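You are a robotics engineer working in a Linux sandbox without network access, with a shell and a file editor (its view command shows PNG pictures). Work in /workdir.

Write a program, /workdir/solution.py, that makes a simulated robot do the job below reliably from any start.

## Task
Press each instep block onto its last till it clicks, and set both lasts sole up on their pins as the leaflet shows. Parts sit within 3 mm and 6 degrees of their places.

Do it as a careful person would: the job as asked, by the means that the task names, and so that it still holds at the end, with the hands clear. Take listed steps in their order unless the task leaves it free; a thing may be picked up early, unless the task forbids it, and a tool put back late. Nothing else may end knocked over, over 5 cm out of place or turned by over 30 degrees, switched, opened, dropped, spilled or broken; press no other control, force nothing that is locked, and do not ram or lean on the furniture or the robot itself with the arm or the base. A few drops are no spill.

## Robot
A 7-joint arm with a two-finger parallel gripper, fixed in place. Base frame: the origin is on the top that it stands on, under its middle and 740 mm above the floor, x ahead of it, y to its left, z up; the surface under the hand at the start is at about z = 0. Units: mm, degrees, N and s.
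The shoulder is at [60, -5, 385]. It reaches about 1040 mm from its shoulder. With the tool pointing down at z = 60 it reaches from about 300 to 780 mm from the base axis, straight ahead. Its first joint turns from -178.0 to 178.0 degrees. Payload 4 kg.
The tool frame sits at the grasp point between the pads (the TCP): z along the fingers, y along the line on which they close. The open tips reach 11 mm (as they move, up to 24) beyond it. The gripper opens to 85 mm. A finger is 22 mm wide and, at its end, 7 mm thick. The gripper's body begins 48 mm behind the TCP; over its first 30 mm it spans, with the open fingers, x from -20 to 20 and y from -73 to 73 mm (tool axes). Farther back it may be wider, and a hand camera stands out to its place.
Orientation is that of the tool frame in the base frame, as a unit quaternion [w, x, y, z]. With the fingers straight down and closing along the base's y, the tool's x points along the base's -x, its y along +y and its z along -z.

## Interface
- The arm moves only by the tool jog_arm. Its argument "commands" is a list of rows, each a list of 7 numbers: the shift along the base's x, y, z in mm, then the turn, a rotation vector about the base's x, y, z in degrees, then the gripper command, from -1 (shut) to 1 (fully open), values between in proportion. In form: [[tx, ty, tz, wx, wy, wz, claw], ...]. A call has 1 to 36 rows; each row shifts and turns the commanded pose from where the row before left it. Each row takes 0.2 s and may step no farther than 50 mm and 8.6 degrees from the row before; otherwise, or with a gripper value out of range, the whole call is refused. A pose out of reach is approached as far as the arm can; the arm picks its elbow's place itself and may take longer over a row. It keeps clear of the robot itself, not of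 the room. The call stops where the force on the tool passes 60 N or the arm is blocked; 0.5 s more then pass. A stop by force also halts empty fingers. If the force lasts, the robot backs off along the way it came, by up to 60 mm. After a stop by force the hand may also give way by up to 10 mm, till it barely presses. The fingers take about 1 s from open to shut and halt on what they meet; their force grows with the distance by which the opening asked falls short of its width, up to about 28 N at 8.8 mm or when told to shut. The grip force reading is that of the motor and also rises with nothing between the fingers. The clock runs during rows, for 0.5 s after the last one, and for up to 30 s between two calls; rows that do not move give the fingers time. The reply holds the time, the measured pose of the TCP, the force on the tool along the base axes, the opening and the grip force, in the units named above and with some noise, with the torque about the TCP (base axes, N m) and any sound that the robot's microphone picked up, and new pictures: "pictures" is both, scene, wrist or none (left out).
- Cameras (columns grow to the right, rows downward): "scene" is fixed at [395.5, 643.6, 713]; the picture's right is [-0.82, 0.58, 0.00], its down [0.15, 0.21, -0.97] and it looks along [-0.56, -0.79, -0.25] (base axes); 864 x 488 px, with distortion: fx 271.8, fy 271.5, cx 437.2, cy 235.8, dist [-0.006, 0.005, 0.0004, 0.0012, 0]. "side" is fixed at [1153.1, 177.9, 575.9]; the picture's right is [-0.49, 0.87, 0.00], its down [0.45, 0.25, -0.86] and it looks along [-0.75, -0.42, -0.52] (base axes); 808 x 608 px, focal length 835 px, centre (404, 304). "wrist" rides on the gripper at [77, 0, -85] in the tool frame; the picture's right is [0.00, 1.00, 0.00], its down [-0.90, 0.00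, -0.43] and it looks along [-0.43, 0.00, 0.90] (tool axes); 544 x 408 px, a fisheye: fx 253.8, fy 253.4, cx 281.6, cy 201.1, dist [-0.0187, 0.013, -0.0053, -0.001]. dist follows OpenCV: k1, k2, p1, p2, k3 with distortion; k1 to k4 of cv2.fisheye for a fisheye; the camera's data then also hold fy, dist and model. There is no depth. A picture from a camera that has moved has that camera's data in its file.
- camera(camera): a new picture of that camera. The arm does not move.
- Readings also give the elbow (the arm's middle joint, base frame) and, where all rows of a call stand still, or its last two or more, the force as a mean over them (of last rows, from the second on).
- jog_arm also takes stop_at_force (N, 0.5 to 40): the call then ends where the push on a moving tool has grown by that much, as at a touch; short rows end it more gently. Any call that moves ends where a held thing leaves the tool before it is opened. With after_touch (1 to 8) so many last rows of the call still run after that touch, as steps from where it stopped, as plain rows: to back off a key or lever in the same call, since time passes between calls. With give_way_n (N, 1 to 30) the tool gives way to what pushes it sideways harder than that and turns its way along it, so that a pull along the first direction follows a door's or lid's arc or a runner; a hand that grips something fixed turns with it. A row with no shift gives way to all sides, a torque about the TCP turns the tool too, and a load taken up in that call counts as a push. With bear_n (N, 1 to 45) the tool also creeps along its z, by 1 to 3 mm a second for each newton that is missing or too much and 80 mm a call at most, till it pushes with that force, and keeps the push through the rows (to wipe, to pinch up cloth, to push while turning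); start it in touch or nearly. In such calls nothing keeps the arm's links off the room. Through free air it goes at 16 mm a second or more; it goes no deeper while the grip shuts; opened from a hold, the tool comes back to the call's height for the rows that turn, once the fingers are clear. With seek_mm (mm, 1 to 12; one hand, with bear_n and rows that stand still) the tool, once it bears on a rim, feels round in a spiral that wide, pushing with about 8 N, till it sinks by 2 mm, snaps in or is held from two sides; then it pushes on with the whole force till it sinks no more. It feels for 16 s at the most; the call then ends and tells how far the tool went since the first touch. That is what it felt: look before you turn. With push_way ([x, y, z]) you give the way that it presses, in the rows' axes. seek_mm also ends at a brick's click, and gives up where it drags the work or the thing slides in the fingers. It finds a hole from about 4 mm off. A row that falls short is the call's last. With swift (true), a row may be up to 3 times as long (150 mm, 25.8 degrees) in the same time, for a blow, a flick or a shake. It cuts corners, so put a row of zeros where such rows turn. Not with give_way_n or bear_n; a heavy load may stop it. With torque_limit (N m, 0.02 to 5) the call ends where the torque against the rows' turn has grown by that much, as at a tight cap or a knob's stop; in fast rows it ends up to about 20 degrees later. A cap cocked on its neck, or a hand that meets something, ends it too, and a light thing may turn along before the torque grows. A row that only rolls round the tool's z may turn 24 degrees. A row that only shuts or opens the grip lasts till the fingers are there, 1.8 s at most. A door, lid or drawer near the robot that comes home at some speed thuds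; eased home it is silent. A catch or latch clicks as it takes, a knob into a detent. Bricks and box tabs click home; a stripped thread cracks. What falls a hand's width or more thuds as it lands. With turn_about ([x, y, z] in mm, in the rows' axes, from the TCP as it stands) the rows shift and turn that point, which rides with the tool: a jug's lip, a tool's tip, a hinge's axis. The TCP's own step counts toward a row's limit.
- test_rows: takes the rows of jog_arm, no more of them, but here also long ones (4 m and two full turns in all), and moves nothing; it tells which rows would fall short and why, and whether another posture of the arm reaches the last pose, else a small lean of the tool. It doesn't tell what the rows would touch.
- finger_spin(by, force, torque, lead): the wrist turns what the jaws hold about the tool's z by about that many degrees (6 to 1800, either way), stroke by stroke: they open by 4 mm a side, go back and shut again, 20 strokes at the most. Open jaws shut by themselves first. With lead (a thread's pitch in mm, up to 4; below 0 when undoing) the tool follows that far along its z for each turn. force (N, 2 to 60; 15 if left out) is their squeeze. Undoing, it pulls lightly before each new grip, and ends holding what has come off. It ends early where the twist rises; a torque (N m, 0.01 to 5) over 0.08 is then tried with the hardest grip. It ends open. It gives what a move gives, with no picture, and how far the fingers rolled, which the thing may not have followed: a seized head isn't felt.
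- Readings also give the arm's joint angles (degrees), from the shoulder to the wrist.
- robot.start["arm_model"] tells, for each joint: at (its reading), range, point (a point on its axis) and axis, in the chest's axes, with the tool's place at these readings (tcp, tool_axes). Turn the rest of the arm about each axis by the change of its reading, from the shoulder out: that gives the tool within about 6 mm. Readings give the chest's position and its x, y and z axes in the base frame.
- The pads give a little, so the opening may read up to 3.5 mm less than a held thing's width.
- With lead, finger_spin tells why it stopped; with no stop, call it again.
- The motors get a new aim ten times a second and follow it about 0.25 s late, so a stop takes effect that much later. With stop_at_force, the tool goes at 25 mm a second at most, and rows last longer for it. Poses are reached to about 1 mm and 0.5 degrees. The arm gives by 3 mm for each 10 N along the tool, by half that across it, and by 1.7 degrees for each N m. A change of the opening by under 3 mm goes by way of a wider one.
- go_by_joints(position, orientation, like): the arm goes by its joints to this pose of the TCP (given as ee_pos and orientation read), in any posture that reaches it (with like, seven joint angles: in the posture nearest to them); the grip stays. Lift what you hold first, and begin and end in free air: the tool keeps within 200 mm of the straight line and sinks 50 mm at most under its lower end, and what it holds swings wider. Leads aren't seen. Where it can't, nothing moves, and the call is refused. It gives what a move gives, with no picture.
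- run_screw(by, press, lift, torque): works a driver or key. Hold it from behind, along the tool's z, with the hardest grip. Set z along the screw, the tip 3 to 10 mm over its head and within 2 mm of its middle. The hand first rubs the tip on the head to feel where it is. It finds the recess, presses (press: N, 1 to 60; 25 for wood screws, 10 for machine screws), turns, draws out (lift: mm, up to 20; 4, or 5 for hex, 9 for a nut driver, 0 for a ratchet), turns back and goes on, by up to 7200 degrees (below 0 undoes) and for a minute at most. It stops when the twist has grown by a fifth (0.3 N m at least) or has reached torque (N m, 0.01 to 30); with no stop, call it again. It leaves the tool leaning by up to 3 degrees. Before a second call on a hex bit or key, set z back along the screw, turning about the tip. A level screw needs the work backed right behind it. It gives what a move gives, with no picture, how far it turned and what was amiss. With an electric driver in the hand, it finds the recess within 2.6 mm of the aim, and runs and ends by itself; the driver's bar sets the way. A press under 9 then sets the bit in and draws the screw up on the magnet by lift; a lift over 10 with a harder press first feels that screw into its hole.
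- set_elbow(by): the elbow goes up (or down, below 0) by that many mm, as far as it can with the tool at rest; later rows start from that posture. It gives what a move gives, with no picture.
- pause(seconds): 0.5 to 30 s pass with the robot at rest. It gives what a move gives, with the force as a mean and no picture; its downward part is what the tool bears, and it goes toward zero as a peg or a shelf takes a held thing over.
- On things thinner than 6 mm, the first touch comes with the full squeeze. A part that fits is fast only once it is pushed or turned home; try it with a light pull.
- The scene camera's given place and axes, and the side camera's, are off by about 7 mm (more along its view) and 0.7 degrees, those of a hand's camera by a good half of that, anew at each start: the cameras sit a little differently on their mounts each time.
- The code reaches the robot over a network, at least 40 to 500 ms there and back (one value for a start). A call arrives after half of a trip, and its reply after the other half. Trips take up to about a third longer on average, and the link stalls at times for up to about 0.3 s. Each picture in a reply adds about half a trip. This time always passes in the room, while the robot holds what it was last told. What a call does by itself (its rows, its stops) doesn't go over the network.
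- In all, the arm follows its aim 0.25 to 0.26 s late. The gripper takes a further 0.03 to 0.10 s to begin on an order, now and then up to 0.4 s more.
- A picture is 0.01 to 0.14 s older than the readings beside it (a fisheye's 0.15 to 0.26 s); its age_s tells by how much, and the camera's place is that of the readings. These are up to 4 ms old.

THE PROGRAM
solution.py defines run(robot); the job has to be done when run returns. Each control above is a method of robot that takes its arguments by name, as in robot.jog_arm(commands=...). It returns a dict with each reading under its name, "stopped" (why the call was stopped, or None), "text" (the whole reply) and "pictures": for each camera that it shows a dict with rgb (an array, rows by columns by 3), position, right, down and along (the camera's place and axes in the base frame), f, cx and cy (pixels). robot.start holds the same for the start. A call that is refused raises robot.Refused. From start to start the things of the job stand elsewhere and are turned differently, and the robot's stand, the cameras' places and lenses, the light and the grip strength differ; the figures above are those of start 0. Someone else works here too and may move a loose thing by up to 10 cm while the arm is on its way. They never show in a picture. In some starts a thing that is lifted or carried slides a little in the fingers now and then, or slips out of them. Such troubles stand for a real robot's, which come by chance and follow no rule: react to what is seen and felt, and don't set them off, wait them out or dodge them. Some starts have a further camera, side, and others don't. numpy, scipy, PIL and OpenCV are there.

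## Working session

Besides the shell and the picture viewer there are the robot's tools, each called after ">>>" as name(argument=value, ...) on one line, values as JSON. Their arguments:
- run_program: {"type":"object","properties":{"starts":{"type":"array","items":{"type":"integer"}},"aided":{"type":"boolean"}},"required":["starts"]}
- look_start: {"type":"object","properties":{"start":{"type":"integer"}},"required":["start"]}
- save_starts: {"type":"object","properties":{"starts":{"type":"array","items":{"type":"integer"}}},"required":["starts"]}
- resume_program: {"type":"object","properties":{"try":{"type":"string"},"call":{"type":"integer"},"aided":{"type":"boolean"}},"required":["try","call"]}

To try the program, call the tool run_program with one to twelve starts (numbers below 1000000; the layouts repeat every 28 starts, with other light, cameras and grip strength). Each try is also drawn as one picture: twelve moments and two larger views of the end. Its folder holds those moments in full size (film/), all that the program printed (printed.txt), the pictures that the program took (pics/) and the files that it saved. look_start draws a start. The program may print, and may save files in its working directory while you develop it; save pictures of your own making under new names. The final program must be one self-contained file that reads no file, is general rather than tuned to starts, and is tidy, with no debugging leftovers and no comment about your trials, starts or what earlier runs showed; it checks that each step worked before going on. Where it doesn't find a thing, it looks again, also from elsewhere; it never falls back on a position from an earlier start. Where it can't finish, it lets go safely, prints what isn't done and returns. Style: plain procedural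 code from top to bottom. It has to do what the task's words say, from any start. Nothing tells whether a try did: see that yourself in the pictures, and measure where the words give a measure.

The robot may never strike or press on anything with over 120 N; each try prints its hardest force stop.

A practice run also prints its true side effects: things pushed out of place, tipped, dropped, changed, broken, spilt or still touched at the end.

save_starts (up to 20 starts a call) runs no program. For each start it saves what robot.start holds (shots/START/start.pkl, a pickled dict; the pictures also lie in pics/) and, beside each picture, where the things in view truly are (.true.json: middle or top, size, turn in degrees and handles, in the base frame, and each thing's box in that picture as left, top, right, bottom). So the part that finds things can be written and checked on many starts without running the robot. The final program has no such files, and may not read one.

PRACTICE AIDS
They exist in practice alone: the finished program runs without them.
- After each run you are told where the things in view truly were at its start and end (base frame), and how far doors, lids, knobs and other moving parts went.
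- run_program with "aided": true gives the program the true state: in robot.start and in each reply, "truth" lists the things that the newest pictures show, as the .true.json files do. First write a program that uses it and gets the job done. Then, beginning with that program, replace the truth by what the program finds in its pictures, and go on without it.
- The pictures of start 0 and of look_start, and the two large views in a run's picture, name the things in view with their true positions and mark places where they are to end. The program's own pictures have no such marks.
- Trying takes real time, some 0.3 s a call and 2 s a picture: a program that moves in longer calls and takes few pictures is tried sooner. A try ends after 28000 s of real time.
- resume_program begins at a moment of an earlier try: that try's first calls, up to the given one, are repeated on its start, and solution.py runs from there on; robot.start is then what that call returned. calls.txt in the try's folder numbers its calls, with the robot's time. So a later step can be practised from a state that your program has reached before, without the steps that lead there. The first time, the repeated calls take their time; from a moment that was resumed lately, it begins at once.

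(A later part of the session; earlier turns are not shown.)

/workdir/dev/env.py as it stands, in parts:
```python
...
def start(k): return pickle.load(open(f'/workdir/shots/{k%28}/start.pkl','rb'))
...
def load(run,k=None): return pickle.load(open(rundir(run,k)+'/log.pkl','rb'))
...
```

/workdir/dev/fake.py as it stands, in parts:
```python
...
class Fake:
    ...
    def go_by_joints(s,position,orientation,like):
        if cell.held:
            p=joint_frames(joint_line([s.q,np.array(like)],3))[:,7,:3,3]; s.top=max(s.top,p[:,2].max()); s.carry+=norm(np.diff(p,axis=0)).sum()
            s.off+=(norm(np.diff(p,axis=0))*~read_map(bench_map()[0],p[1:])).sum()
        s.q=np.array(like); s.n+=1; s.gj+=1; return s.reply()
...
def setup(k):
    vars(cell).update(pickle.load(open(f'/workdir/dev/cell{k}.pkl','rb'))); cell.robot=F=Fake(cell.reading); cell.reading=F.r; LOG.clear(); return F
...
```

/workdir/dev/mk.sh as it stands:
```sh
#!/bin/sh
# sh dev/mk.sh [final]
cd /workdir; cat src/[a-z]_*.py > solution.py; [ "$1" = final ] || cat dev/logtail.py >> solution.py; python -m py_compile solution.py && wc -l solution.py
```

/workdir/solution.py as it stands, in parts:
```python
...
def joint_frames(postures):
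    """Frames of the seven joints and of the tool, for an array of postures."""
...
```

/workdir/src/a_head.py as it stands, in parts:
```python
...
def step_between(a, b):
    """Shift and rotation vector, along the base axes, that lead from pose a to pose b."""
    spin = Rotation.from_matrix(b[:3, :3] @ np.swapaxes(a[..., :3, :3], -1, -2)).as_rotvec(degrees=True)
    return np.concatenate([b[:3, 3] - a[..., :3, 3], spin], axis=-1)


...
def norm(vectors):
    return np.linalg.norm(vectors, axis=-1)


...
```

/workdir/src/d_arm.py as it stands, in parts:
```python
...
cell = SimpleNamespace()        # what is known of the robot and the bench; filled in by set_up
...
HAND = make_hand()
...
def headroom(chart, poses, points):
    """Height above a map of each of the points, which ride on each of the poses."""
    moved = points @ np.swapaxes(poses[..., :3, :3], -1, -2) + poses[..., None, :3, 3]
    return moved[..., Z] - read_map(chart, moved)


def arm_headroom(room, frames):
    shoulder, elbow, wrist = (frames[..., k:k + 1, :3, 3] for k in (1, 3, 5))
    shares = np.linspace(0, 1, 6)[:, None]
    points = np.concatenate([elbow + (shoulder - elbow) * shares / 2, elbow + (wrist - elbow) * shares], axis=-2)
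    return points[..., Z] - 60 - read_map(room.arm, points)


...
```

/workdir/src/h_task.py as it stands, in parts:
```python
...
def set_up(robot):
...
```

View /workdir/runs/021_start0/film.png

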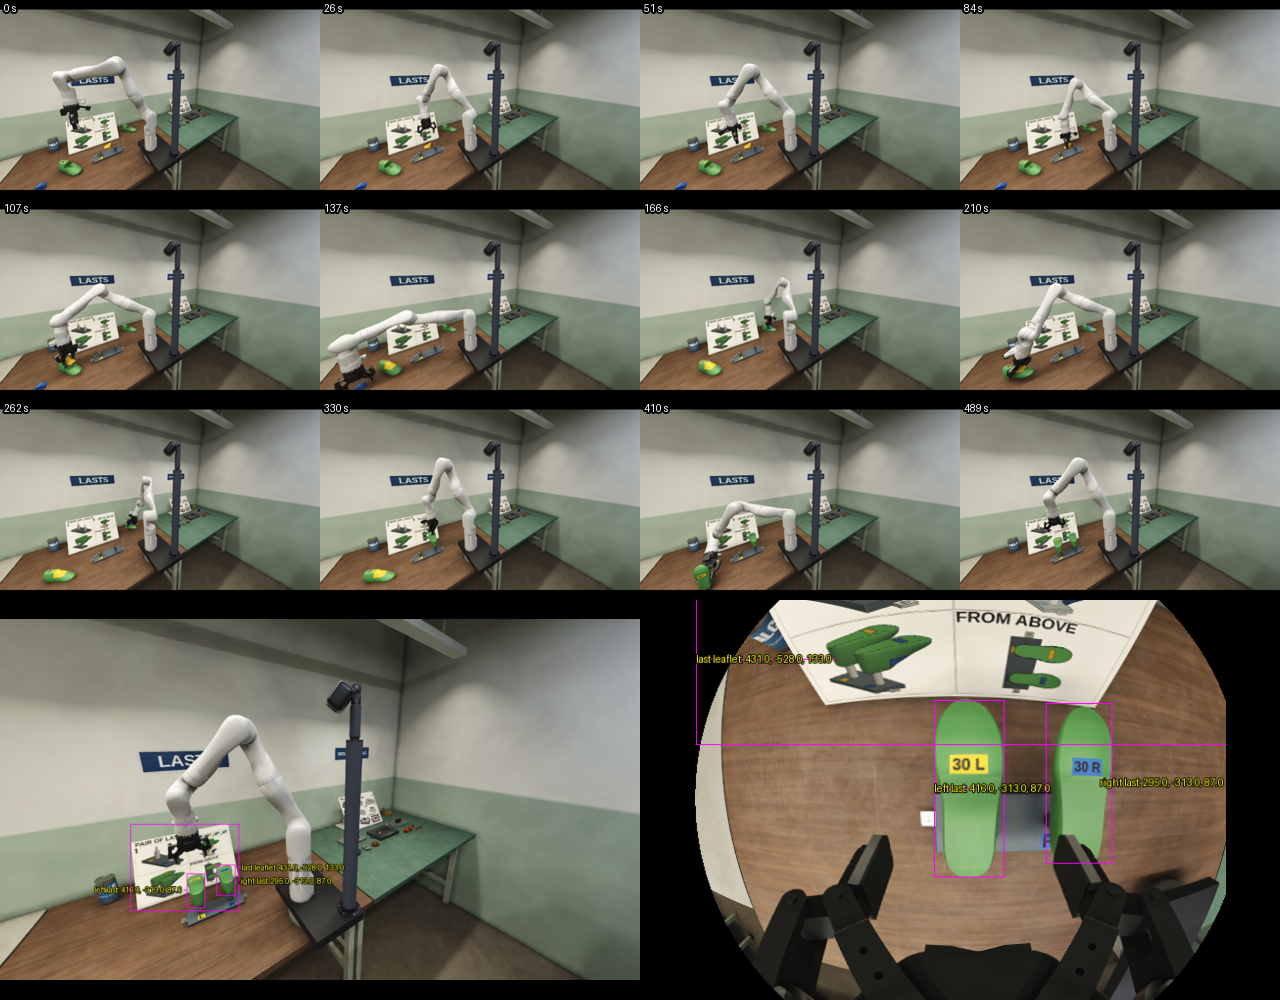

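```bash
cd /workdir && head -30 runs/021_start0/printed.txt; sed -n 80,95p runs/021_start0/calls.txt | cut -c1-250; cat shots/0/pics/000_side.true.json | head -80
```

```text
    0 STEP survey
   27 cand left last 0.68 [  76. -512.   35.] err [-530.1 -271.3    0.3] yaw 1.7 tilt 0.0/0
   27 cand left last 0.95 [ 605. -241.   35.] err [-1.1 -0.5  0.3] yaw 0.5 tilt 0.0/0
   27 cand yellow block 0.97 [ 345. -360.   16.] err [-0.5  0.2 -0.2] yaw -1.0 tilt 0.0/0
   27 cand right last 0.93 [  75. -513.   35.] err [-0.9 -0.5  0.3] yaw 0.2 tilt 0.0/0
   27 cand blue block 0.29 [ 789. -628.   16.] err [  42.4 -417.5   -0.2] yaw 18.5 tilt 0.0/0
   27 cand blue block 0.99 [ 745. -211.   16.] err [-1.9 -0.7 -0.2] yaw -0.5 tilt 0.0/0
   27 STEP join yellow
   31 track yellow block 0.97 [ 346. -360.   16.] err [ 0.3  0.6 -0.2] yaw -1.2 tilt 0.0/0
   34 gap 48.2
   40 grip yellow block 0.89 [ 573. -208.  132.] err [-1.2 -0.3  0.2] yaw -0.4 tilt 0.2/0 [-0.4   0.05  0.57 -0.07 -0.11 -1.14] 1
   40 track left last 0.95 [ 604. -241.   35.] err [-1.4 -0.5  0.3] yaw 0.4 tilt 0.0/0
   49 seat True -0.14 [-2.2, 0.0, 6.7]
   52 track left last 0.84 [ 605. -241.   35.] err [-0.9  0.5  0.3] yaw -0.7 tilt 0.0/0
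   52 STEP join blue
   55 track blue block 1.00 [ 746. -210.   16.] err [-1.1  0.4 -0.2] yaw -0.2 tilt 0.0/0
   59 gap 48.4
   65 grip blue block 0.81 [  99. -537.  133.] err [ 0.4 -0.2  0.6] yaw 0.3 tilt 1.4/0 [-0.25 -0.6   0.03 -0.53  1.    0.11] 1
   65 track right last 0.94 [  76. -513.   35.] err [ 0.3 -0.5  0.3] yaw 0.4 tilt 0.0/0
   74 seat True 0.07 [-0.6, 3.8, 10.0]
   77 track right last 0.82 [  77. -514.   35.] err [0.2 0.7 0.3] yaw 0.2 tilt 0.0/0
   77 STEP mount yellow
   83 track left last 0.89 [ 605. -241.   35.] err [-1.1  0.4  0.3] yaw -0.5 tilt 0.0/0
   86 gap 57.3
mount: a move was refused: it found no way there; nothing moved
   87 STEP let_go
   90 grip left last 0.68 [ 650. -205.   74.] err [-1.8 -0.6 -0.4] yaw 0.3 tilt 0.7/0 [-0.36  0.27  0.79  0.25  0.69 -0.35] 9
   95 touch 0.11
   99 STEP mount blue
  105 track right last 0.92 [  76. -515.   35.] err [-1.1  0.1  0.3] yaw 0.1 tilt 0.0/0
80 184.5 s go_by_joints
81 187.6 s go_by_joints
82 188.8 s jog_arm
83 189.9 s jog_arm
84 191.7 s jog_arm
85 195.5 s jog_arm
86 198.2 s jog_arm
87 200.9 s jog_arm
88 208.5 s go_by_joints
89 209.6 s jog_arm
90 212.8 s jog_arm
91 214.1 s jog_arm
92 215.4 s jog_arm
93 216.6 s jog_arm
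94 218.5 s jog_arm
95 221.0 s jog_arm
{"time_s": 0.0, "things": [{"name": "left last", "centre": [606.0, -241.0, 34.0], "size": [68.0, 181.0, 69.0], "yaw": 42.0, "tilt": 0, "foot_top_z": [0.0, 69.0], "box": [212, 383, 391, 465]}, {"name": "right last", "centre": [76.0, -513.0, 34.0], "size": [68.0, 181.0, 69.0], "yaw": 45.0, "tilt": 0, "foot_top_z": [0.0, 69.0], "box": [310, 166, 407, 215]}, {"name": "yellow instep block", "centre": [346.0, -360.0, 16.0], "size": [50.0, 57.0, 32.0], "yaw": -105.0, "tilt": 0, "foot_top_z": [0.0, 32.0], "box": [319, 271, 372, 314]}, {"name": "blue instep block", "centre": [747.0, -210.0, 16.0], "size": [50.0, 57.0, 32.0], "yaw": -176.0, "tilt": 0, "foot_top_z": [0.0, 32.0], "box": [207, 516, 286, 570]}]}
```

```bash
cd /workdir && cat > dev/t.py <<'E'
exec(open('/workdir/dev/env.py').read())
log=load(21)
class R: start=log[0][2]
set_up(R)
prev=log[0][2]
for i,(n,k,r) in enumerate(log):
    if n=='go_by_joints':
        like=np.array(k['like']); q0=np.array(prev['joint angles'])
        if isinstance(r,str): print(i,'REFUSED',r,'\n from',q0,'\n to',like,prev['ee_pos'],np.array(k['position']))
        else: print(i,'maxmove %.0f'%abs(like-q0).max(),'dev',(np.array(r['joint angles'])-like).round(0),'poserr %.1f'%norm(np.array(r['ee_pos'])-k['position']),'dt %.1f'%(r['time_s']-prev['time_s']))
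    if not isinstance(r,str): prev=r
print(cell.middle,cell.swing)
E
python dev/t.py
```

```text
2 maxmove 26 dev [ 0. -1.  1.  0.  0.  0.  0.] poserr 0.5 dt 2.4
3 maxmove 26 dev [ 6. -0.  6.  1. -0. -0.  0.] poserr 0.5 dt 2.2
5 maxmove 27 dev [ 3. -0.  4.  0. -1. -0.  1.] poserr 0.4 dt 3.2
6 maxmove 27 dev [ 1.  0.  3. -0. -2.  0.  2.] poserr 0.9 dt 2.1
8 maxmove 29 dev [ 1. -0.  1.  0. -1. -0.  1.] poserr 0.4 dt 2.7
9 maxmove 28 dev [ 2. -0.  3.  0. -2.  0.  3.] poserr 1.0 dt 2.1
11 maxmove 43 dev [-1.  0. -1.  0.  1. -0. -1.] poserr 0.5 dt 3.6
12 maxmove 45 dev [-1.  0. -2. -0.  1.  0. -1.] poserr 0.6 dt 3.1
13 maxmove 45 dev [ 0.  0.  1. -0. -1.  0.  1.] poserr 0.7 dt 3.1
14 maxmove 43 dev [ 0.  0.  1. -0. -0. -0.  1.] poserr 0.7 dt 3.0
15 maxmove 43 dev [ 0.  0.  0. -0. -0. -0.  0.] poserr 0.6 dt 3.1
16 maxmove 44 dev [-0.  1. -2. -1.  1.  0. -1.] poserr 0.5 dt 3.1
18 maxmove 27 dev [-1.  0. -1. -0.  0. -0.  0.] poserr 0.8 dt 2.4
19 maxmove 26 dev [ 0.  0.  1.  0. -0.  0.  0.] poserr 0.2 dt 2.1
21 maxmove 40 dev [ 0. -0.  0.  0.  0.  0.  0.] poserr 0.7 dt 3.3
22 maxmove 40 dev [-0. -0.  0.  0. -0. -0.  0.] poserr 0.6 dt 2.9
24 maxmove 42 dev [-1.  0. -2. -0.  4. -1. -4.] poserr 0.9 dt 3.2
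25 maxmove 46 dev [ 1. -0.  2.  0.  1.  1. -1.] poserr 0.5 dt 3.0
26 maxmove 43 dev [-1. -0. -1.  0.  0. -0. -0.] poserr 0.5 dt 3.0
29 maxmove 39 dev [-0.  0. -0. -0.  0.  0. -0.] poserr 0.2 dt 2.9
30 maxmove 39 dev [-0.  1. -0. -1.  1. -0.  0.] poserr 0.2 dt 2.6
36 maxmove 23 dev [ 1.  1.  1. -1.  0.  1.  0.] poserr 0.5 dt 3.7
37 maxmove 46 dev [-0.  2. -1. -1.  3. -1. -2.] poserr 0.3 dt 3.0
38 maxmove 48 dev [-1.  2. -2. -1.  4. -1. -3.] poserr 0.8 dt 3.1
39 maxmove 23 dev [-1.  2. -2. -1.  3. -1. -1.] poserr 0.5 dt 2.1
54 maxmove 45 dev [ 0.  1. -1. -1.  1.  0.  0.] poserr 0.2 dt 3.0
61 maxmove 41 dev [ 1.  1.  0. -2. -0.  0.  1.] poserr 0.6 dt 4.7
62 maxmove 28 dev [ 1.  1.  0. -1.  1. -0.  0.] poserr 0.7 dt 2.0
63 maxmove 27 dev [-0.  1.  0. -0.  0.  0. -0.] poserr 0.9 dt 2.1
64 maxmove 27 dev [ 0.  1.  0. -1.  1. -0. -0.] poserr 0.5 dt 2.1
79 maxmove 19 dev [ 2.  0.  2. -1. -1.  1.  1.] poserr 0.4 dt 3.3
80 maxmove 15 dev [ 2.  1.  2. -1.  0.  1.  0.] poserr 0.2 dt 1.9
81 maxmove 45 dev [-1.  2. -3. -1.  2. -3. -0.] poserr 1.1 dt 3.1
88 REFUSED it found no way there; nothing moved 
 from [-42.6  59.4 -40.8  96.9 -88.3 -43.2  80. ] 
 to [-41.06  64.63 -27.47  85.01 -76.87   0.13  40.96] [618.0, -256.7, 106.9] [ 750.31 -220.22   90.22]
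89 maxmove 12 dev [ 2. -0.  3. -1. -0.  2. -1.] poserr 0.3 dt 7.6
101 maxmove 36 dev [ 3. -0.  4. -1.  5.  3. -6.] poserr 0.7 dt 3.8
102 maxmove 30 dev [-0.  1.  0. -1. -2. -0.  3.] poserr 0.5 dt 2.2
103 maxmove 24 dev [ 1.  1.  1. -1. -2.  0.  2.] poserr 0.5 dt 1.9
113 maxmove 25 dev [-0.  0. -0. -0.  0. -0. -0.] poserr 0.3 dt 6.5
114 maxmove 46 dev [ 1.  0.  2. -0. -1.  0.  1.] poserr 1.1 dt 3.2
115 maxmove 28 dev [ 0.  0.  1.  0. -1.  0.  1.] poserr 0.3 dt 2.2
128 maxmove 23 dev [ 1. -1.  1.  1. -1.  0.  1.] poserr 0.2 dt 3.8
129 maxmove 35 dev [-0. -1.  0.  1. -0. -0.  1.] poserr 0.2 dt 2.6
130 maxmove 36 dev [-1. -0. -1.  0.  1.  0. -1.] poserr 0.8 dt 2.7
131 maxmove 14 dev [ 1. -0.  2.  0. -1.  0.  1.] poserr 0.9 dt 1.5
141 maxmove 40 dev [-1. -0. -1. -0.  1.  0. -0.] poserr 0.5 dt 3.1
150 maxmove 46 dev [ 1.  0.  1.  0. -1.  0.  1.] poserr 0.5 dt 3.3
151 maxmove 46 dev [ 0.  0.  2. -0. -2.  0.  1.] poserr 0.6 dt 2.9
153 maxmove 39 dev [-0. -0. -0.  0.  0. -0. -0.] poserr 0.6 dt 3.4
154 maxmove 39 dev [-1.  0. -2.  0.  2. -0. -1.] poserr 0.7 dt 2.8
155 maxmove 40 dev [-0. -0. -0.  0.  0. -0. -0.] poserr 0.5 dt 2.9
156 maxmove 39 dev [-1. -0. -2.  0.  1. -1. -0.] poserr 0.2 dt 2.8
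159 maxmove 48 dev [-1. -0. -1.  0.  1. -0. -0.] poserr 0.2 dt 3.4
160 maxmove 48 dev [-0. -1. -0.  1.  0. -0. -0.] poserr 0.6 dt 3.3
170 maxmove 39 dev [ 0.  0.  0. -0. -0. -0.  0.] poserr 0.5 dt 6.7
171 maxmove 12 dev [-1.  0. -1.  0.  0. -0.  0.] poserr 0.6 dt 1.4
172 maxmove 44 dev [-0.  0. -0.  0.  0.  0.  0.] poserr 0.5 dt 3.1
186 maxmove 42 dev [ 1. -1.  1.  1. -1. -0.  1.] poserr 0.5 dt 4.7
187 maxmove 29 dev [ 0. -0.  1.  0. -1.  0.  1.] poserr 0.6 dt 2.3
188 maxmove 27 dev [ 1.  0.  2.  0. -1.  0.  1.] poserr 1.2 dt 2.1
198 maxmove 36 dev [-1.  0. -1. -0.  0.  0. -0.] poserr 0.5 dt 3.0
205 maxmove 44 dev [ 2. -0.  2.  0. -1. -0.  1.] poserr 0.5 dt 3.3
206 maxmove 46 dev [ 0.  0.  0. -0. -0. -0.  0.] poserr 0.3 dt 3.2
208 maxmove 24 dev [-1. -0. -1.  0.  0. -0. -0.] poserr 0.3 dt 3.0
[ 0.   0.   0.  73.5  0.   0.   0. ] [175.  126.  175.   71.5 175.  117.  175. ]
```

```bash
cd /workdir && sh dev/mk.sh final && cat >> solution.py <<'E'
def run(robot):
    np.set_printoptions(precision=1, suppress=True, linewidth=170)
    import pickle
    set_up(SimpleNamespace(start=pickle.load(open('/workdir/shots/0/start.pkl','rb')))) if False else None
    cell.shoulder=np.array([60,-5,385.]); 
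    cell.shoulder=np.array(SH); cell.links=np.array(LK)
    q0=np.array(robot.start['joint angles'])
    def go(stage):
        tool = joint_frames(np.array(stage,float))[7]
        o = np.roll(Rotation.from_matrix(tool[:3, :3]).as_quat(), 1)
        try:
            r=robot.go_by_joints(position=tool[:3,3].tolist(),orientation=o.tolist(),like=list(map(float,stage)))
            print('ok',np.array(stage),tool[:3,3],np.array(r['joint angles'])-stage); return True
        except robot.Refused as e: print('REF',np.array(stage),tool[:3,3],e)
    a=np.array([-41.06,64.63,-27.47,85.01,-76.87,0.13,40.96])
    for d in ([0,0,0,0,0,0,0],[0,-15,0,0,0,0,0],[0,0,0,0,0,3,0],[0,0,0,0,0,-3,0],[0,0,0,0,0,8,0],[0,0,0,0,0,-8,0],[0,0,0,0,0,15,0],[0,-15,0,0,0,3,0],[0,-15,0,0,0,8,0]):
        if go(a+d): go(q0)
E
python - <<'E'
import pickle,sys
exec(open('/workdir/dev/env.py').read())
c=pickle.load(open('/workdir/dev/cell0.pkl','rb'))
open('/workdir/solution.py','a').write(f"SH={c['shoulder'].tolist()}\nLK={c['links'].tolist()}\n")
E
```

```text
1367 solution.py
```

>>> resume_program(try="021_start0", call=87, aided=true)

```text
start 0: the program ran to its end; ended at 201 s after 9 calls; force stops 0; side effects: last left is still touched; picture: runs/022_start0/film.png
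truly, at the start (base frame, mm): left last middle [606.0, -241.0, 34.0], turned 42.0 degrees; right last middle [76.0, -513.0, 34.0], turned 45.0 degrees; yellow instep block middle [346.0, -360.0, 16.0], turned -105.0 degrees; blue instep block middle [747.0, -210.0, 16.0], turned -176.0 degrees
truly, at the end (base frame, mm): left last middle [606.0, -242.0, 114.0], turned 43.0 degrees; right last middle [77.0, -515.0, 34.0], turned 45.0 degrees; yellow instep block middle [600.0, -238.0, 132.0], turned 43.0 degrees; blue instep block middle [73.0, -510.0, 53.0], turned 45.0 degrees; last leaflet middle [431.0, -528.0, 133.0], turned 179.0 degrees; sealed talc tin middle [755.0, -595.0, 60.0], turned -168.0 degrees
REF [-41.1  64.6 -27.5  85.  -76.9   0.1  41. ] [ 750.3 -220.3   90.2] it found no way there; nothing moved
REF [-41.1  49.6 -27.5  85.  -76.9   0.1  41. ] [ 790.6 -255.4  272.4] it found no way there; nothing moved
REF [-41.1  64.6 -27.5  85.  -76.9   3.1  41. ] [ 754.5 -205.5   95.3] it found no way there; nothing moved
REF [-41.1  64.6 -27.5  85.  -76.9  -2.9  41. ] [ 745.5 -235.1   85.7] it found no way there; nothing moved
REF [-41.1  64.6 -27.5  85.  -76.9   8.1  41. ] [ 760.3 -181.   105.2] it found no way there; nothing moved
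REF [-41.1  64.6 -27.5  85.  -76.9  -7.9  41. ] [ 736.3 -259.8   79.8] it found no way there; nothing moved
REF [-41.1  64.6 -27.5  85.  -76.9  15.1  41. ] [ 765.7 -147.5  121.8] it found no way there; nothing moved
REF [-41.1  49.6 -27.5  85.  -76.9   3.1  41. ] [ 794.1 -239.9  275.7] it found no way there; nothing moved
REF [-41.1  49.6 -27.5  85.  -76.9   8.1  41. ] [ 798.2 -214.1  282.2] it found no way there; nothing moved
```

```bash
cd /workdir && python - <<'E'
s=open('solution.py').read()
i=s.index("    for d in ([0,0,0,0,0,0,0]"); j=s.index("SH=[")
s=s[:i]+'''    print(q0)
    for f in ([1,1,1,1,1,0,0],[0,0,0,0,0,0,1],[0,0,0,0,0,1,0],[0,0,0,0,0,.5,0],[.25]*7,[.5]*7,[.75]*7,[1,1,1,1,1,1,0],[1,1,1,1,1,0,1]):
        print(f,end=' ')
        if go(q0+(a-q0)*f): go(q0)
'''+s[j:]
open('solution.py','w').write(s)
E
python - <<'E'
exec(open('/workdir/dev/env.py').read())
log=load(21)
for i in (87,89): print(log[i][2]['joint angles'],log[i][2]['ee_pos'],log[i][1].get('like'))
print(log[87][2]['text'])
E
```

```text
[-42.6, 59.4, -40.8, 96.9, -88.3, -43.2, 80.0] [618.0, -256.7, 106.9] None
[-35.3, 62.1, -31.3, 93.1, -86.3, -28.8, 89.8] [667.5, -214.8, 66.9] [-37.018828886940305, 62.14229814039298, -34.306261306226396, 93.68892820681924, -85.89104448123186, -31.209187595209258, 90.77988003391896]
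time_s: 200.9
ee_pos: [618.0, -256.7, 106.9]
orientation: [0.096, 0.891, -0.391, 0.21]
ft_force: [0.2, -0.7, -2.7]
mean force: [-0.18, 0.1, -2.65]
wrist_torque: [-0.06, 0.0, -0.01]
finger_gap: 57.3
grasp_force: 27.0
joint angles: [-42.6, 59.4, -40.8, 96.9, -88.3, -43.2, 80.0]
elbow: [321.2, -249.6, 603.2]
joints allow a turn about the tool's z of: [250.0, -90.0]
chest position: [-0.1, 0.1, 384.7]
chest axes: [[1.0, 0.0, -0.0001], [0.0, 1.0, 0.0], [0.0001, 0.0, 1.0]]
```

>>> resume_program(try="021_start0", call=87, aided=true)

```text
start 0: the program ran to its end; ended at 242 s after 18 calls; force stops 0; side effects: last left is still touched; picture: runs/023_start0/film.png
truly, at the start (base frame, mm): left last middle [606.0, -241.0, 34.0], turned 42.0 degrees; right last middle [76.0, -513.0, 34.0], turned 45.0 degrees; yellow instep block middle [346.0, -360.0, 16.0], turned -105.0 degrees; blue instep block middle [747.0, -210.0, 16.0], turned -176.0 degrees
truly, at the end (base frame, mm): left last middle [609.0, -243.0, 106.0], turned 43.0 degrees; right last middle [77.0, -515.0, 34.0], turned 45.0 degrees; yellow instep block middle [603.0, -239.0, 124.0], turned 43.0 degrees; blue instep block middle [73.0, -510.0, 53.0], turned 45.0 degrees; last leaflet middle [430.0, -529.0, 133.0], turned 178.0 degrees; sealed talc tin middle [755.0, -595.0, 60.0], turned -168.0 degrees
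[-42.5  59.1 -40.1  97.4 -88.1 -42.1  79.5]
[1, 1, 1, 1, 1, 0, 0] ok [-41.1  64.6 -27.5  85.  -76.9 -42.1  79.5] [ 640.4 -414.3   90. ] [ 0.1  0.9  0.1 -0.7  0.3  0.  -0.1]
ok [-42.5  59.1 -40.1  97.4 -88.1 -42.1  79.5] [ 621.2 -257.3   99. ] [ 1.7 -0.2  3.1 -0.8 -1.   2.6  0.1]
[0, 0, 0, 0, 0, 0, 1] ok [-42.5  59.1 -40.1  97.4 -88.1 -42.1  41. ] [ 621.2 -257.3   99. ] [ 2.1 -0.1  3.4 -1.  -1.1  2.4 -0.3]
ok [-42.5  59.1 -40.1  97.4 -88.1 -42.1  79.5] [ 621.2 -257.3   99. ] [ 2.  -0.2  3.6 -0.7 -0.6  2.8 -0.6]
[0, 0, 0, 0, 0, 1, 0] ok [-42.5  59.1 -40.1  97.4 -88.1   0.1  79.5] [723.9 -67.1 153.8] [-2.6  3.6 -5.5 -1.2 -1.7 -4.5  5.1]
ok [-42.5  59.1 -40.1  97.4 -88.1 -42.1  79.5] [ 621.2 -257.3   99. ] [ 2.1 -0.1  3.3 -1.1 -1.5  2.2  0.4]
[0, 0, 0, 0, 0, 0.5, 0] ok [-42.5  59.1 -40.1  97.4 -88.1 -21.   79.5] [ 683.1 -162.7  108.5] [-0.4  1.7 -1.1 -0.9  1.7 -0.9 -0.4]
ok [-42.5  59.1 -40.1  97.4 -88.1 -42.1  79.5] [ 621.2 -257.3   99. ] [ 1.9 -0.2  3.3 -0.7 -0.5  2.7 -0.7]
[0.25, 0.25, 0.25, 0.25, 0.25, 0.25, 0.25] ok [-42.1  60.5 -36.9  94.3 -85.3 -31.5  69.9] [ 662.4 -250.9   91.1] [ 1.1  0.5  1.7 -0.9 -0.2  1.2 -0.4]
ok [-42.5  59.1 -40.1  97.4 -88.1 -42.1  79.5] [ 621.2 -257.3   99. ] [ 1.8 -0.1  3.1 -1.  -1.2  2.4  0.1]
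[0.5, 0.5, 0.5, 0.5, 0.5, 0.5, 0.5] ok [-41.8  61.9 -33.8  91.2 -82.5 -21.   60.2] [ 698.5 -242.9   87.8] [-1.3  2.  -2.7 -0.7  2.2 -2.   0.2]
ok [-42.5  59.1 -40.1  97.4 -88.1 -42.1  79.5] [ 621.2 -257.3   99. ] [ 1.9 -0.2  3.3 -0.5 -0.3  2.5 -1. ]
[0.75, 0.75, 0.75, 0.75, 0.75, 0.75, 0.75] ok [-41.4  63.2 -30.6  88.1 -79.7 -10.4  50.6] [ 728.1 -232.7   87.8] [ 1.9 -0.1  3.5 -0.7  1.3  2.5 -2.8]
ok [-42.5  59.1 -40.1  97.4 -88.1 -42.1  79.5] [ 621.2 -257.3   99. ] [ 2.  -0.2  3.5 -0.7 -0.6  2.6 -0.7]
[1, 1, 1, 1, 1, 1, 0] ok [-41.1  64.6 -27.5  85.  -76.9   0.1  79.5] [ 750.3 -220.3   90.2] [ 0.3  0.7  0.3 -0.7  3.6 -0.  -3.3]
ok [-42.5  59.1 -40.1  97.4 -88.1 -42.1  79.5] [ 621.2 -257.3   99. ] [ 2.2 -0.1  3.5 -1.  -1.1  2.4  0.1]
[1, 1, 1, 1, 1, 0, 1] ok [-41.1  64.6 -27.5  85.  -76.9 -42.1  41. ] [ 640.4 -414.3   90. ] [ 1.4  0.1  2.7 -0.5 -0.5  1.9 -0.9]
ok [-42.5  59.1 -40.1  97.4 -88.1 -42.1  79.5] [ 621.2 -257.3   99. ] [ 1.8 -0.2  3.3 -0.6 -0.7  2.7 -0.3]
```

```bash
cd /workdir && cat > dev/t.py <<'E'
exec(open('/workdir/dev/env.py').read())
log=load(21)
class R: start=log[0][2]
set_up(R)
prev=log[0][2]
def rep(tag,a,b):
    A,B=joint_frames(np.array(a,float))[7],joint_frames(np.array(b,float))[7]
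    print(tag,'rot %.0f tilt %.0f dist %.0f'%(norm(step_between(A,B)[3:]),np.degrees(np.arccos(A[2,:3]@B[2,:3])),norm(step_between(A,B)[:3])),'up in tool',A[2,:3],B[2,:3])
for i,(n,k,r) in enumerate(log):
    if n=='go_by_joints' and prev['finger_gap']<70: rep(str(i)+(' REF' if isinstance(r,str) else ''),prev['joint angles'],k['like'])
    if not isinstance(r,str): prev=r
q0=np.array([-42.5,59.1,-40.1,97.4,-88.1,-42.1,79.5]);a=np.array([-41.06,64.63,-27.47,85.01,-76.87,0.13,40.96])
for f in ([1,1,1,1,1,0,0],[0,0,0,0,0,0,1],[0,0,0,0,0,1,0],[0,0,0,0,0,.5,0],[.25]*7,[.5]*7,[.75]*7,[1,1,1,1,1,1,0],[1,1,1,1,1,0,1]): rep('ok',q0,q0+(a-q0)*f)
for d in ([0,0,0,0,0,0,0],[0,-15,0,0,0,0,0],[0,0,0,0,0,3,0],[0,0,0,0,0,-3,0],[0,0,0,0,0,8,0],[0,0,0,0,0,-8,0],[0,0,0,0,0,15,0],[0,-15,0,0,0,3,0],[0,-15,0,0,0,8,0]): rep('REF',q0,a+d)
E
python dev/t.py
```

```text
36 rot 44 tilt 32 dist 173 up in tool [ 0. -0. -1.] [-0.52 -0.08 -0.85]
37 rot 50 tilt 24 dist 24 up in tool [-0.52 -0.09 -0.85] [-0.19 -0.31 -0.93]
38 rot 49 tilt 18 dist 28 up in tool [-0.19 -0.3  -0.93] [ 0.09 -0.19 -0.98]
39 rot 26 tilt 13 dist 137 up in tool [ 0.1  -0.19 -0.98] [-0. -0. -1.]
61 rot 60 tilt 42 dist 184 up in tool [-0. -0. -1.] [-0.49 -0.46 -0.74]
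62 rot 34 tilt 32 dist 286 up in tool [-0.49 -0.45 -0.75] [-0.18 -0.06 -0.98]
63 rot 51 tilt 33 dist 366 up in tool [-0.18 -0.06 -0.98] [ 0.32  0.22 -0.92]
64 rot 47 tilt 23 dist 241 up in tool [ 0.32  0.22 -0.92] [ 0.  0. -1.]
88 REF rot 44 tilt 42 dist 134 up in tool [ 0.45  0.01 -0.89] [ 0.16 -0.63 -0.76]
89 rot 17 tilt 0 dist 71 up in tool [ 0.45  0.01 -0.89] [ 0.45  0.   -0.89]
113 rot 40 tilt 30 dist 55 up in tool [ 0.45  0.   -0.89] [ 0.18 -0.44 -0.88]
114 rot 54 tilt 38 dist 51 up in tool [ 0.18 -0.44 -0.88] [-0.46 -0.46 -0.76]
115 rot 56 tilt 41 dist 68 up in tool [-0.46 -0.46 -0.76] [-0.89 -0.   -0.45]
128 rot 35 tilt 35 dist 95 up in tool [ 0.89 -0.   -0.45] [ 0.49  0.19 -0.85]
129 rot 39 tilt 26 dist 34 up in tool [ 0.49  0.19 -0.85] [ 0.09  0.39 -0.92]
130 rot 39 tilt 21 dist 41 up in tool [ 0.09  0.39 -0.92] [-0.22  0.2  -0.95]
131 rot 20 tilt 18 dist 139 up in tool [-0.23  0.2  -0.95] [-0.45  0.   -0.89]
170 rot 57 tilt 49 dist 49 up in tool [ 0.45 -0.   -0.89] [-0.21 -0.51 -0.83]
171 rot 9 tilt 7 dist 36 up in tool [-0.21 -0.51 -0.84] [-0.3  -0.42 -0.86]
172 rot 50 tilt 49 dist 77 up in tool [-0.3  -0.43 -0.85] [-0.89  0.   -0.45]
186 rot 57 tilt 57 dist 107 up in tool [ 0.89  0.01 -0.45] [ 0.12  0.28 -0.95]
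187 rot 24 tilt 17 dist 69 up in tool [ 0.12  0.27 -0.95] [-0.09  0.07 -0.99]
188 rot 31 tilt 22 dist 139 up in tool [-0.09  0.07 -0.99] [-0.45  0.   -0.89]
ok rot 16 tilt 16 dist 158 up in tool [ 0.45 -0.   -0.89] [ 0.62  0.18 -0.76]
ok rot 39 tilt 17 dist 0 up in tool [ 0.45 -0.   -0.89] [ 0.35 -0.28 -0.89]
ok rot 42 tilt 38 dist 223 up in tool [ 0.45 -0.   -0.89] [ 0.34 -0.61 -0.72]
ok rot 21 tilt 19 dist 113 up in tool [ 0.45 -0.   -0.89] [ 0.39 -0.32 -0.86]
ok rot 12 tilt 11 dist 42 up in tool [ 0.45 -0.   -0.89] [ 0.44 -0.19 -0.88]
ok rot 23 tilt 22 dist 79 up in tool [ 0.45 -0.   -0.89] [ 0.38 -0.37 -0.85]
ok rot 34 tilt 32 dist 110 up in tool [ 0.45 -0.   -0.89] [ 0.28 -0.52 -0.81]
ok rot 31 tilt 24 dist 135 up in tool [ 0.45 -0.   -0.89] [ 0.51 -0.4  -0.76]
ok rot 39 tilt 18 dist 158 up in tool [ 0.45 -0.   -0.89] [ 0.6  -0.24 -0.76]
REF rot 44 tilt 41 dist 135 up in tool [ 0.45 -0.   -0.89] [ 0.16 -0.63 -0.76]
REF rot 45 tilt 44 dist 242 up in tool [ 0.45 -0.   -0.89] [ 0.36 -0.7  -0.62]
REF rot 46 tilt 44 dist 143 up in tool [ 0.45 -0.   -0.89] [ 0.13 -0.66 -0.74]
REF rot 42 tilt 39 dist 127 up in tool [ 0.45 -0.   -0.89] [ 0.19 -0.6  -0.78]
REF rot 49 tilt 48 dist 159 up in tool [ 0.45 -0.   -0.89] [ 0.08 -0.7  -0.71]
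REF rot 40 tilt 35 dist 117 up in tool [ 0.45 -0.   -0.89] [ 0.24 -0.56 -0.79]
REF rot 54 tilt 53 dist 183 up in tool [ 0.45 -0.   -0.89] [ 0.02 -0.75 -0.66]
REF rot 47 tilt 46 dist 248 up in tool [ 0.45 -0.   -0.89] [ 0.34 -0.72 -0.61]
REF rot 49 tilt 49 dist 258 up in tool [ 0.45 -0.   -0.89] [ 0.3  -0.75 -0.59]
```

```bash
cd /workdir && python - <<'E'
s=open('solution.py').read()
i=s.index("    print(q0)"); j=s.index("SH=[")
s=s[:i]+'''    at=lambda f:q0+(a-q0)*f
    for f in (.5,1,.75,1,.9,1,1.2,1.5,1,0): print(f,end=' '); go(at(f))
    for q7 in (70,60,50,30,20): 
        b=a.copy(); b[6]=q7
        if go(b): go(q0)
'''+s[j:]
open('solution.py','w').write(s)
E
```

```text
(no output)
```

>>> resume_program(try="021_start0", call=87, aided=true)

```text
start 0: the program ran to its end; ended at 223 s after 20 calls; force stops 0; side effects: last left is still touched; picture: runs/024_start0/film.png
truly, at the start (base frame, mm): left last middle [606.0, -241.0, 34.0], turned 42.0 degrees; right last middle [76.0, -513.0, 34.0], turned 45.0 degrees; yellow instep block middle [346.0, -360.0, 16.0], turned -105.0 degrees; blue instep block middle [747.0, -210.0, 16.0], turned -176.0 degrees
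truly, at the end (base frame, mm): left last middle [742.0, -209.0, 103.0], turned -5.0 degrees; right last middle [77.0, -515.0, 34.0], turned 45.0 degrees; yellow instep block middle [728.0, -211.0, 116.0], turned -5.0 degrees; blue instep block middle [73.0, -510.0, 53.0], turned 45.0 degrees; sealed talc tin middle [755.0, -595.0, 60.0], turned -168.0 degrees; last leaflet middle [431.0, -528.0, 133.0], turned 179.0 degrees
0.5 ok [-41.8  61.9 -33.8  91.2 -82.5 -21.   60.2] [ 698.5 -242.9   87.8] [ 1.9 -0.1  3.5 -0.5  1.   2.5 -2.5]
1 ok [-41.1  64.6 -27.5  85.  -76.9   0.1  41. ] [ 750.3 -220.3   90.2] [-0.1  0.9 -0.5 -0.6 -1.2 -0.6  1.8]
0.75 ok [-41.4  63.2 -30.6  88.1 -79.7 -10.4  50.6] [ 728.1 -232.7   87.8] [ 1.9 -0.   3.4 -0.8  0.3  2.5 -2.2]
1 ok [-41.1  64.6 -27.5  85.  -76.9   0.1  41. ] [ 750.3 -220.3   90.2] [-0.3  1.1 -0.4 -0.8 -2.2 -0.1  2.6]
0.9 ok [-41.2  64.1 -28.7  86.2 -78.   -4.1  44.8] [ 742.3 -225.5   89. ] [-1.1  1.5 -2.2 -0.6  0.2 -1.6  1.5]
1 ok [-41.1  64.6 -27.5  85.  -76.9   0.1  41. ] [ 750.3 -220.3   90.2] [-0.1  1.  -0.4 -0.8 -1.9 -0.1  2.6]
1.2 ok [-40.8  65.7 -24.9  82.5 -74.6   8.6  33.3] [ 762.2 -208.7   93.1] [-0.5  1.1 -1.1 -0.5  0.2 -0.8  0.8]
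1.5 ok [-40.3  67.4 -21.2  78.8 -71.3  21.2  21.7] [ 769.6 -189.4   98. ] [ 0.   0.6  0.1 -0.3 -0.5 -0.1  0.8]
1 ok [-41.1  64.6 -27.5  85.  -76.9   0.1  41. ] [ 750.3 -220.3   90.2] [ 0.4  0.7  0.6 -0.7  3.2  0.5 -3.4]
0 REF [-42.5  59.1 -40.1  97.4 -88.1 -42.1  79.5] [ 621.2 -257.3   99. ] it found no way there; nothing moved
ok [-41.1  64.6 -27.5  85.  -76.9   0.1  70. ] [ 750.3 -220.3   90.2] [  0.1   0.9  -0.   -0.7  17.9  -0.1 -17.9]
REF [-42.5  59.1 -40.1  97.4 -88.1 -42.1  79.5] [ 621.2 -257.3   99. ] it found no way there; nothing moved
ok [-41.1  64.6 -27.5  85.  -76.9   0.1  60. ] [ 750.3 -220.3   90.2] [ -0.    0.9  -0.1  -0.7  13.5  -0.1 -12.8]
REF [-42.5  59.1 -40.1  97.4 -88.1 -42.1  79.5] [ 621.2 -257.3   99. ] it found no way there; nothing moved
ok [-41.1  64.6 -27.5  85.  -76.9   0.1  50. ] [ 750.3 -220.3   90.2] [-0.5  1.2 -1.2 -0.5  9.2 -0.9 -7.8]
REF [-42.5  59.1 -40.1  97.4 -88.1 -42.1  79.5] [ 621.2 -257.3   99. ] it found no way there; nothing moved
ok [-41.1  64.6 -27.5  85.  -76.9   0.1  30. ] [ 750.3 -220.3   90.2] [ 0.4  0.6  0.8 -0.8 -1.4  0.7  1.6]
REF [-42.5  59.1 -40.1  97.4 -88.1 -42.1  79.5] [ 621.2 -257.3   99. ] it found no way there; nothing moved
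ok [-41.1  64.6 -27.5  85.  -76.9   0.1  20. ] [ 750.3 -220.3   90.2] [-0.   0.9 -0.4 -0.7 -5.3 -0.4  5.9]
REF [-42.5  59.1 -40.1  97.4 -88.1 -42.1  79.5] [ 621.2 -257.3   99. ] it found no way there; nothing moved
```

```bash
cd /workdir && cat > dev/t.py <<'E'
import sys; A=sys.argv[1:]; __name__='x'
exec(open('/workdir/dev/fake.py').read())
_f=find_route
def find_route(room,start,goal,load):
    try: return _f(room,start,goal,load)
    except Trouble:
        for nm,q in (('start',start),('goal',goal)):
            fr=joint_frames(q); print(nm,q.round(),fr[7,:3,3].round(),fr[7,:3,2],'hand',headroom(room.wide,fr[7],np.r_[HAND,load]).min(),'arm',arm_headroom(room,fr).round(), 'held',cell.held and cell.held.name)
        raise SystemExit
F=setup(int(A[0])); run(F)
E
OMP_NUM_THREADS=1 python dev/t.py 5 & OMP_NUM_THREADS=1 python dev/t.py 20; wait
```

```text
start [-81.  44.   1. 100. -15.  40. -57.] [ 171. -447.  125.] [ 0.14  0.08 -0.99] hand 35.00000000000004 arm [626. 596. 566. 536. 406. 346. 626. 575. 524. 404. 352. 301.] held None
goal [ 16.  47.   0.  94.  -0.  39. -50.] [548. 137. 118.] [-0. -0. -1.] hand 66.59986998788699 arm [529. 501. 472. 443. 415. 456. 529. 480. 431. 435. 384. 335.] held None
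start [13. 70.  0. 36. -0. 75. 77.] [740. 156. 139.] [ 0. -0. -1.] hand 51.10000305175828 arm [472. 457. 442. 428. 413. 398. 472. 455. 439. 422. 336. 320.] held None
goal [  90.   49.  -13.  101. -128.  -49.   39.] [132. 470. 118.] [ 0.45  0.   -0.89] hand 35.000000352591286 arm [600. 572. 445. 387. 360. 332. 600. 546. 493. 412. 359. 333.] held None
```

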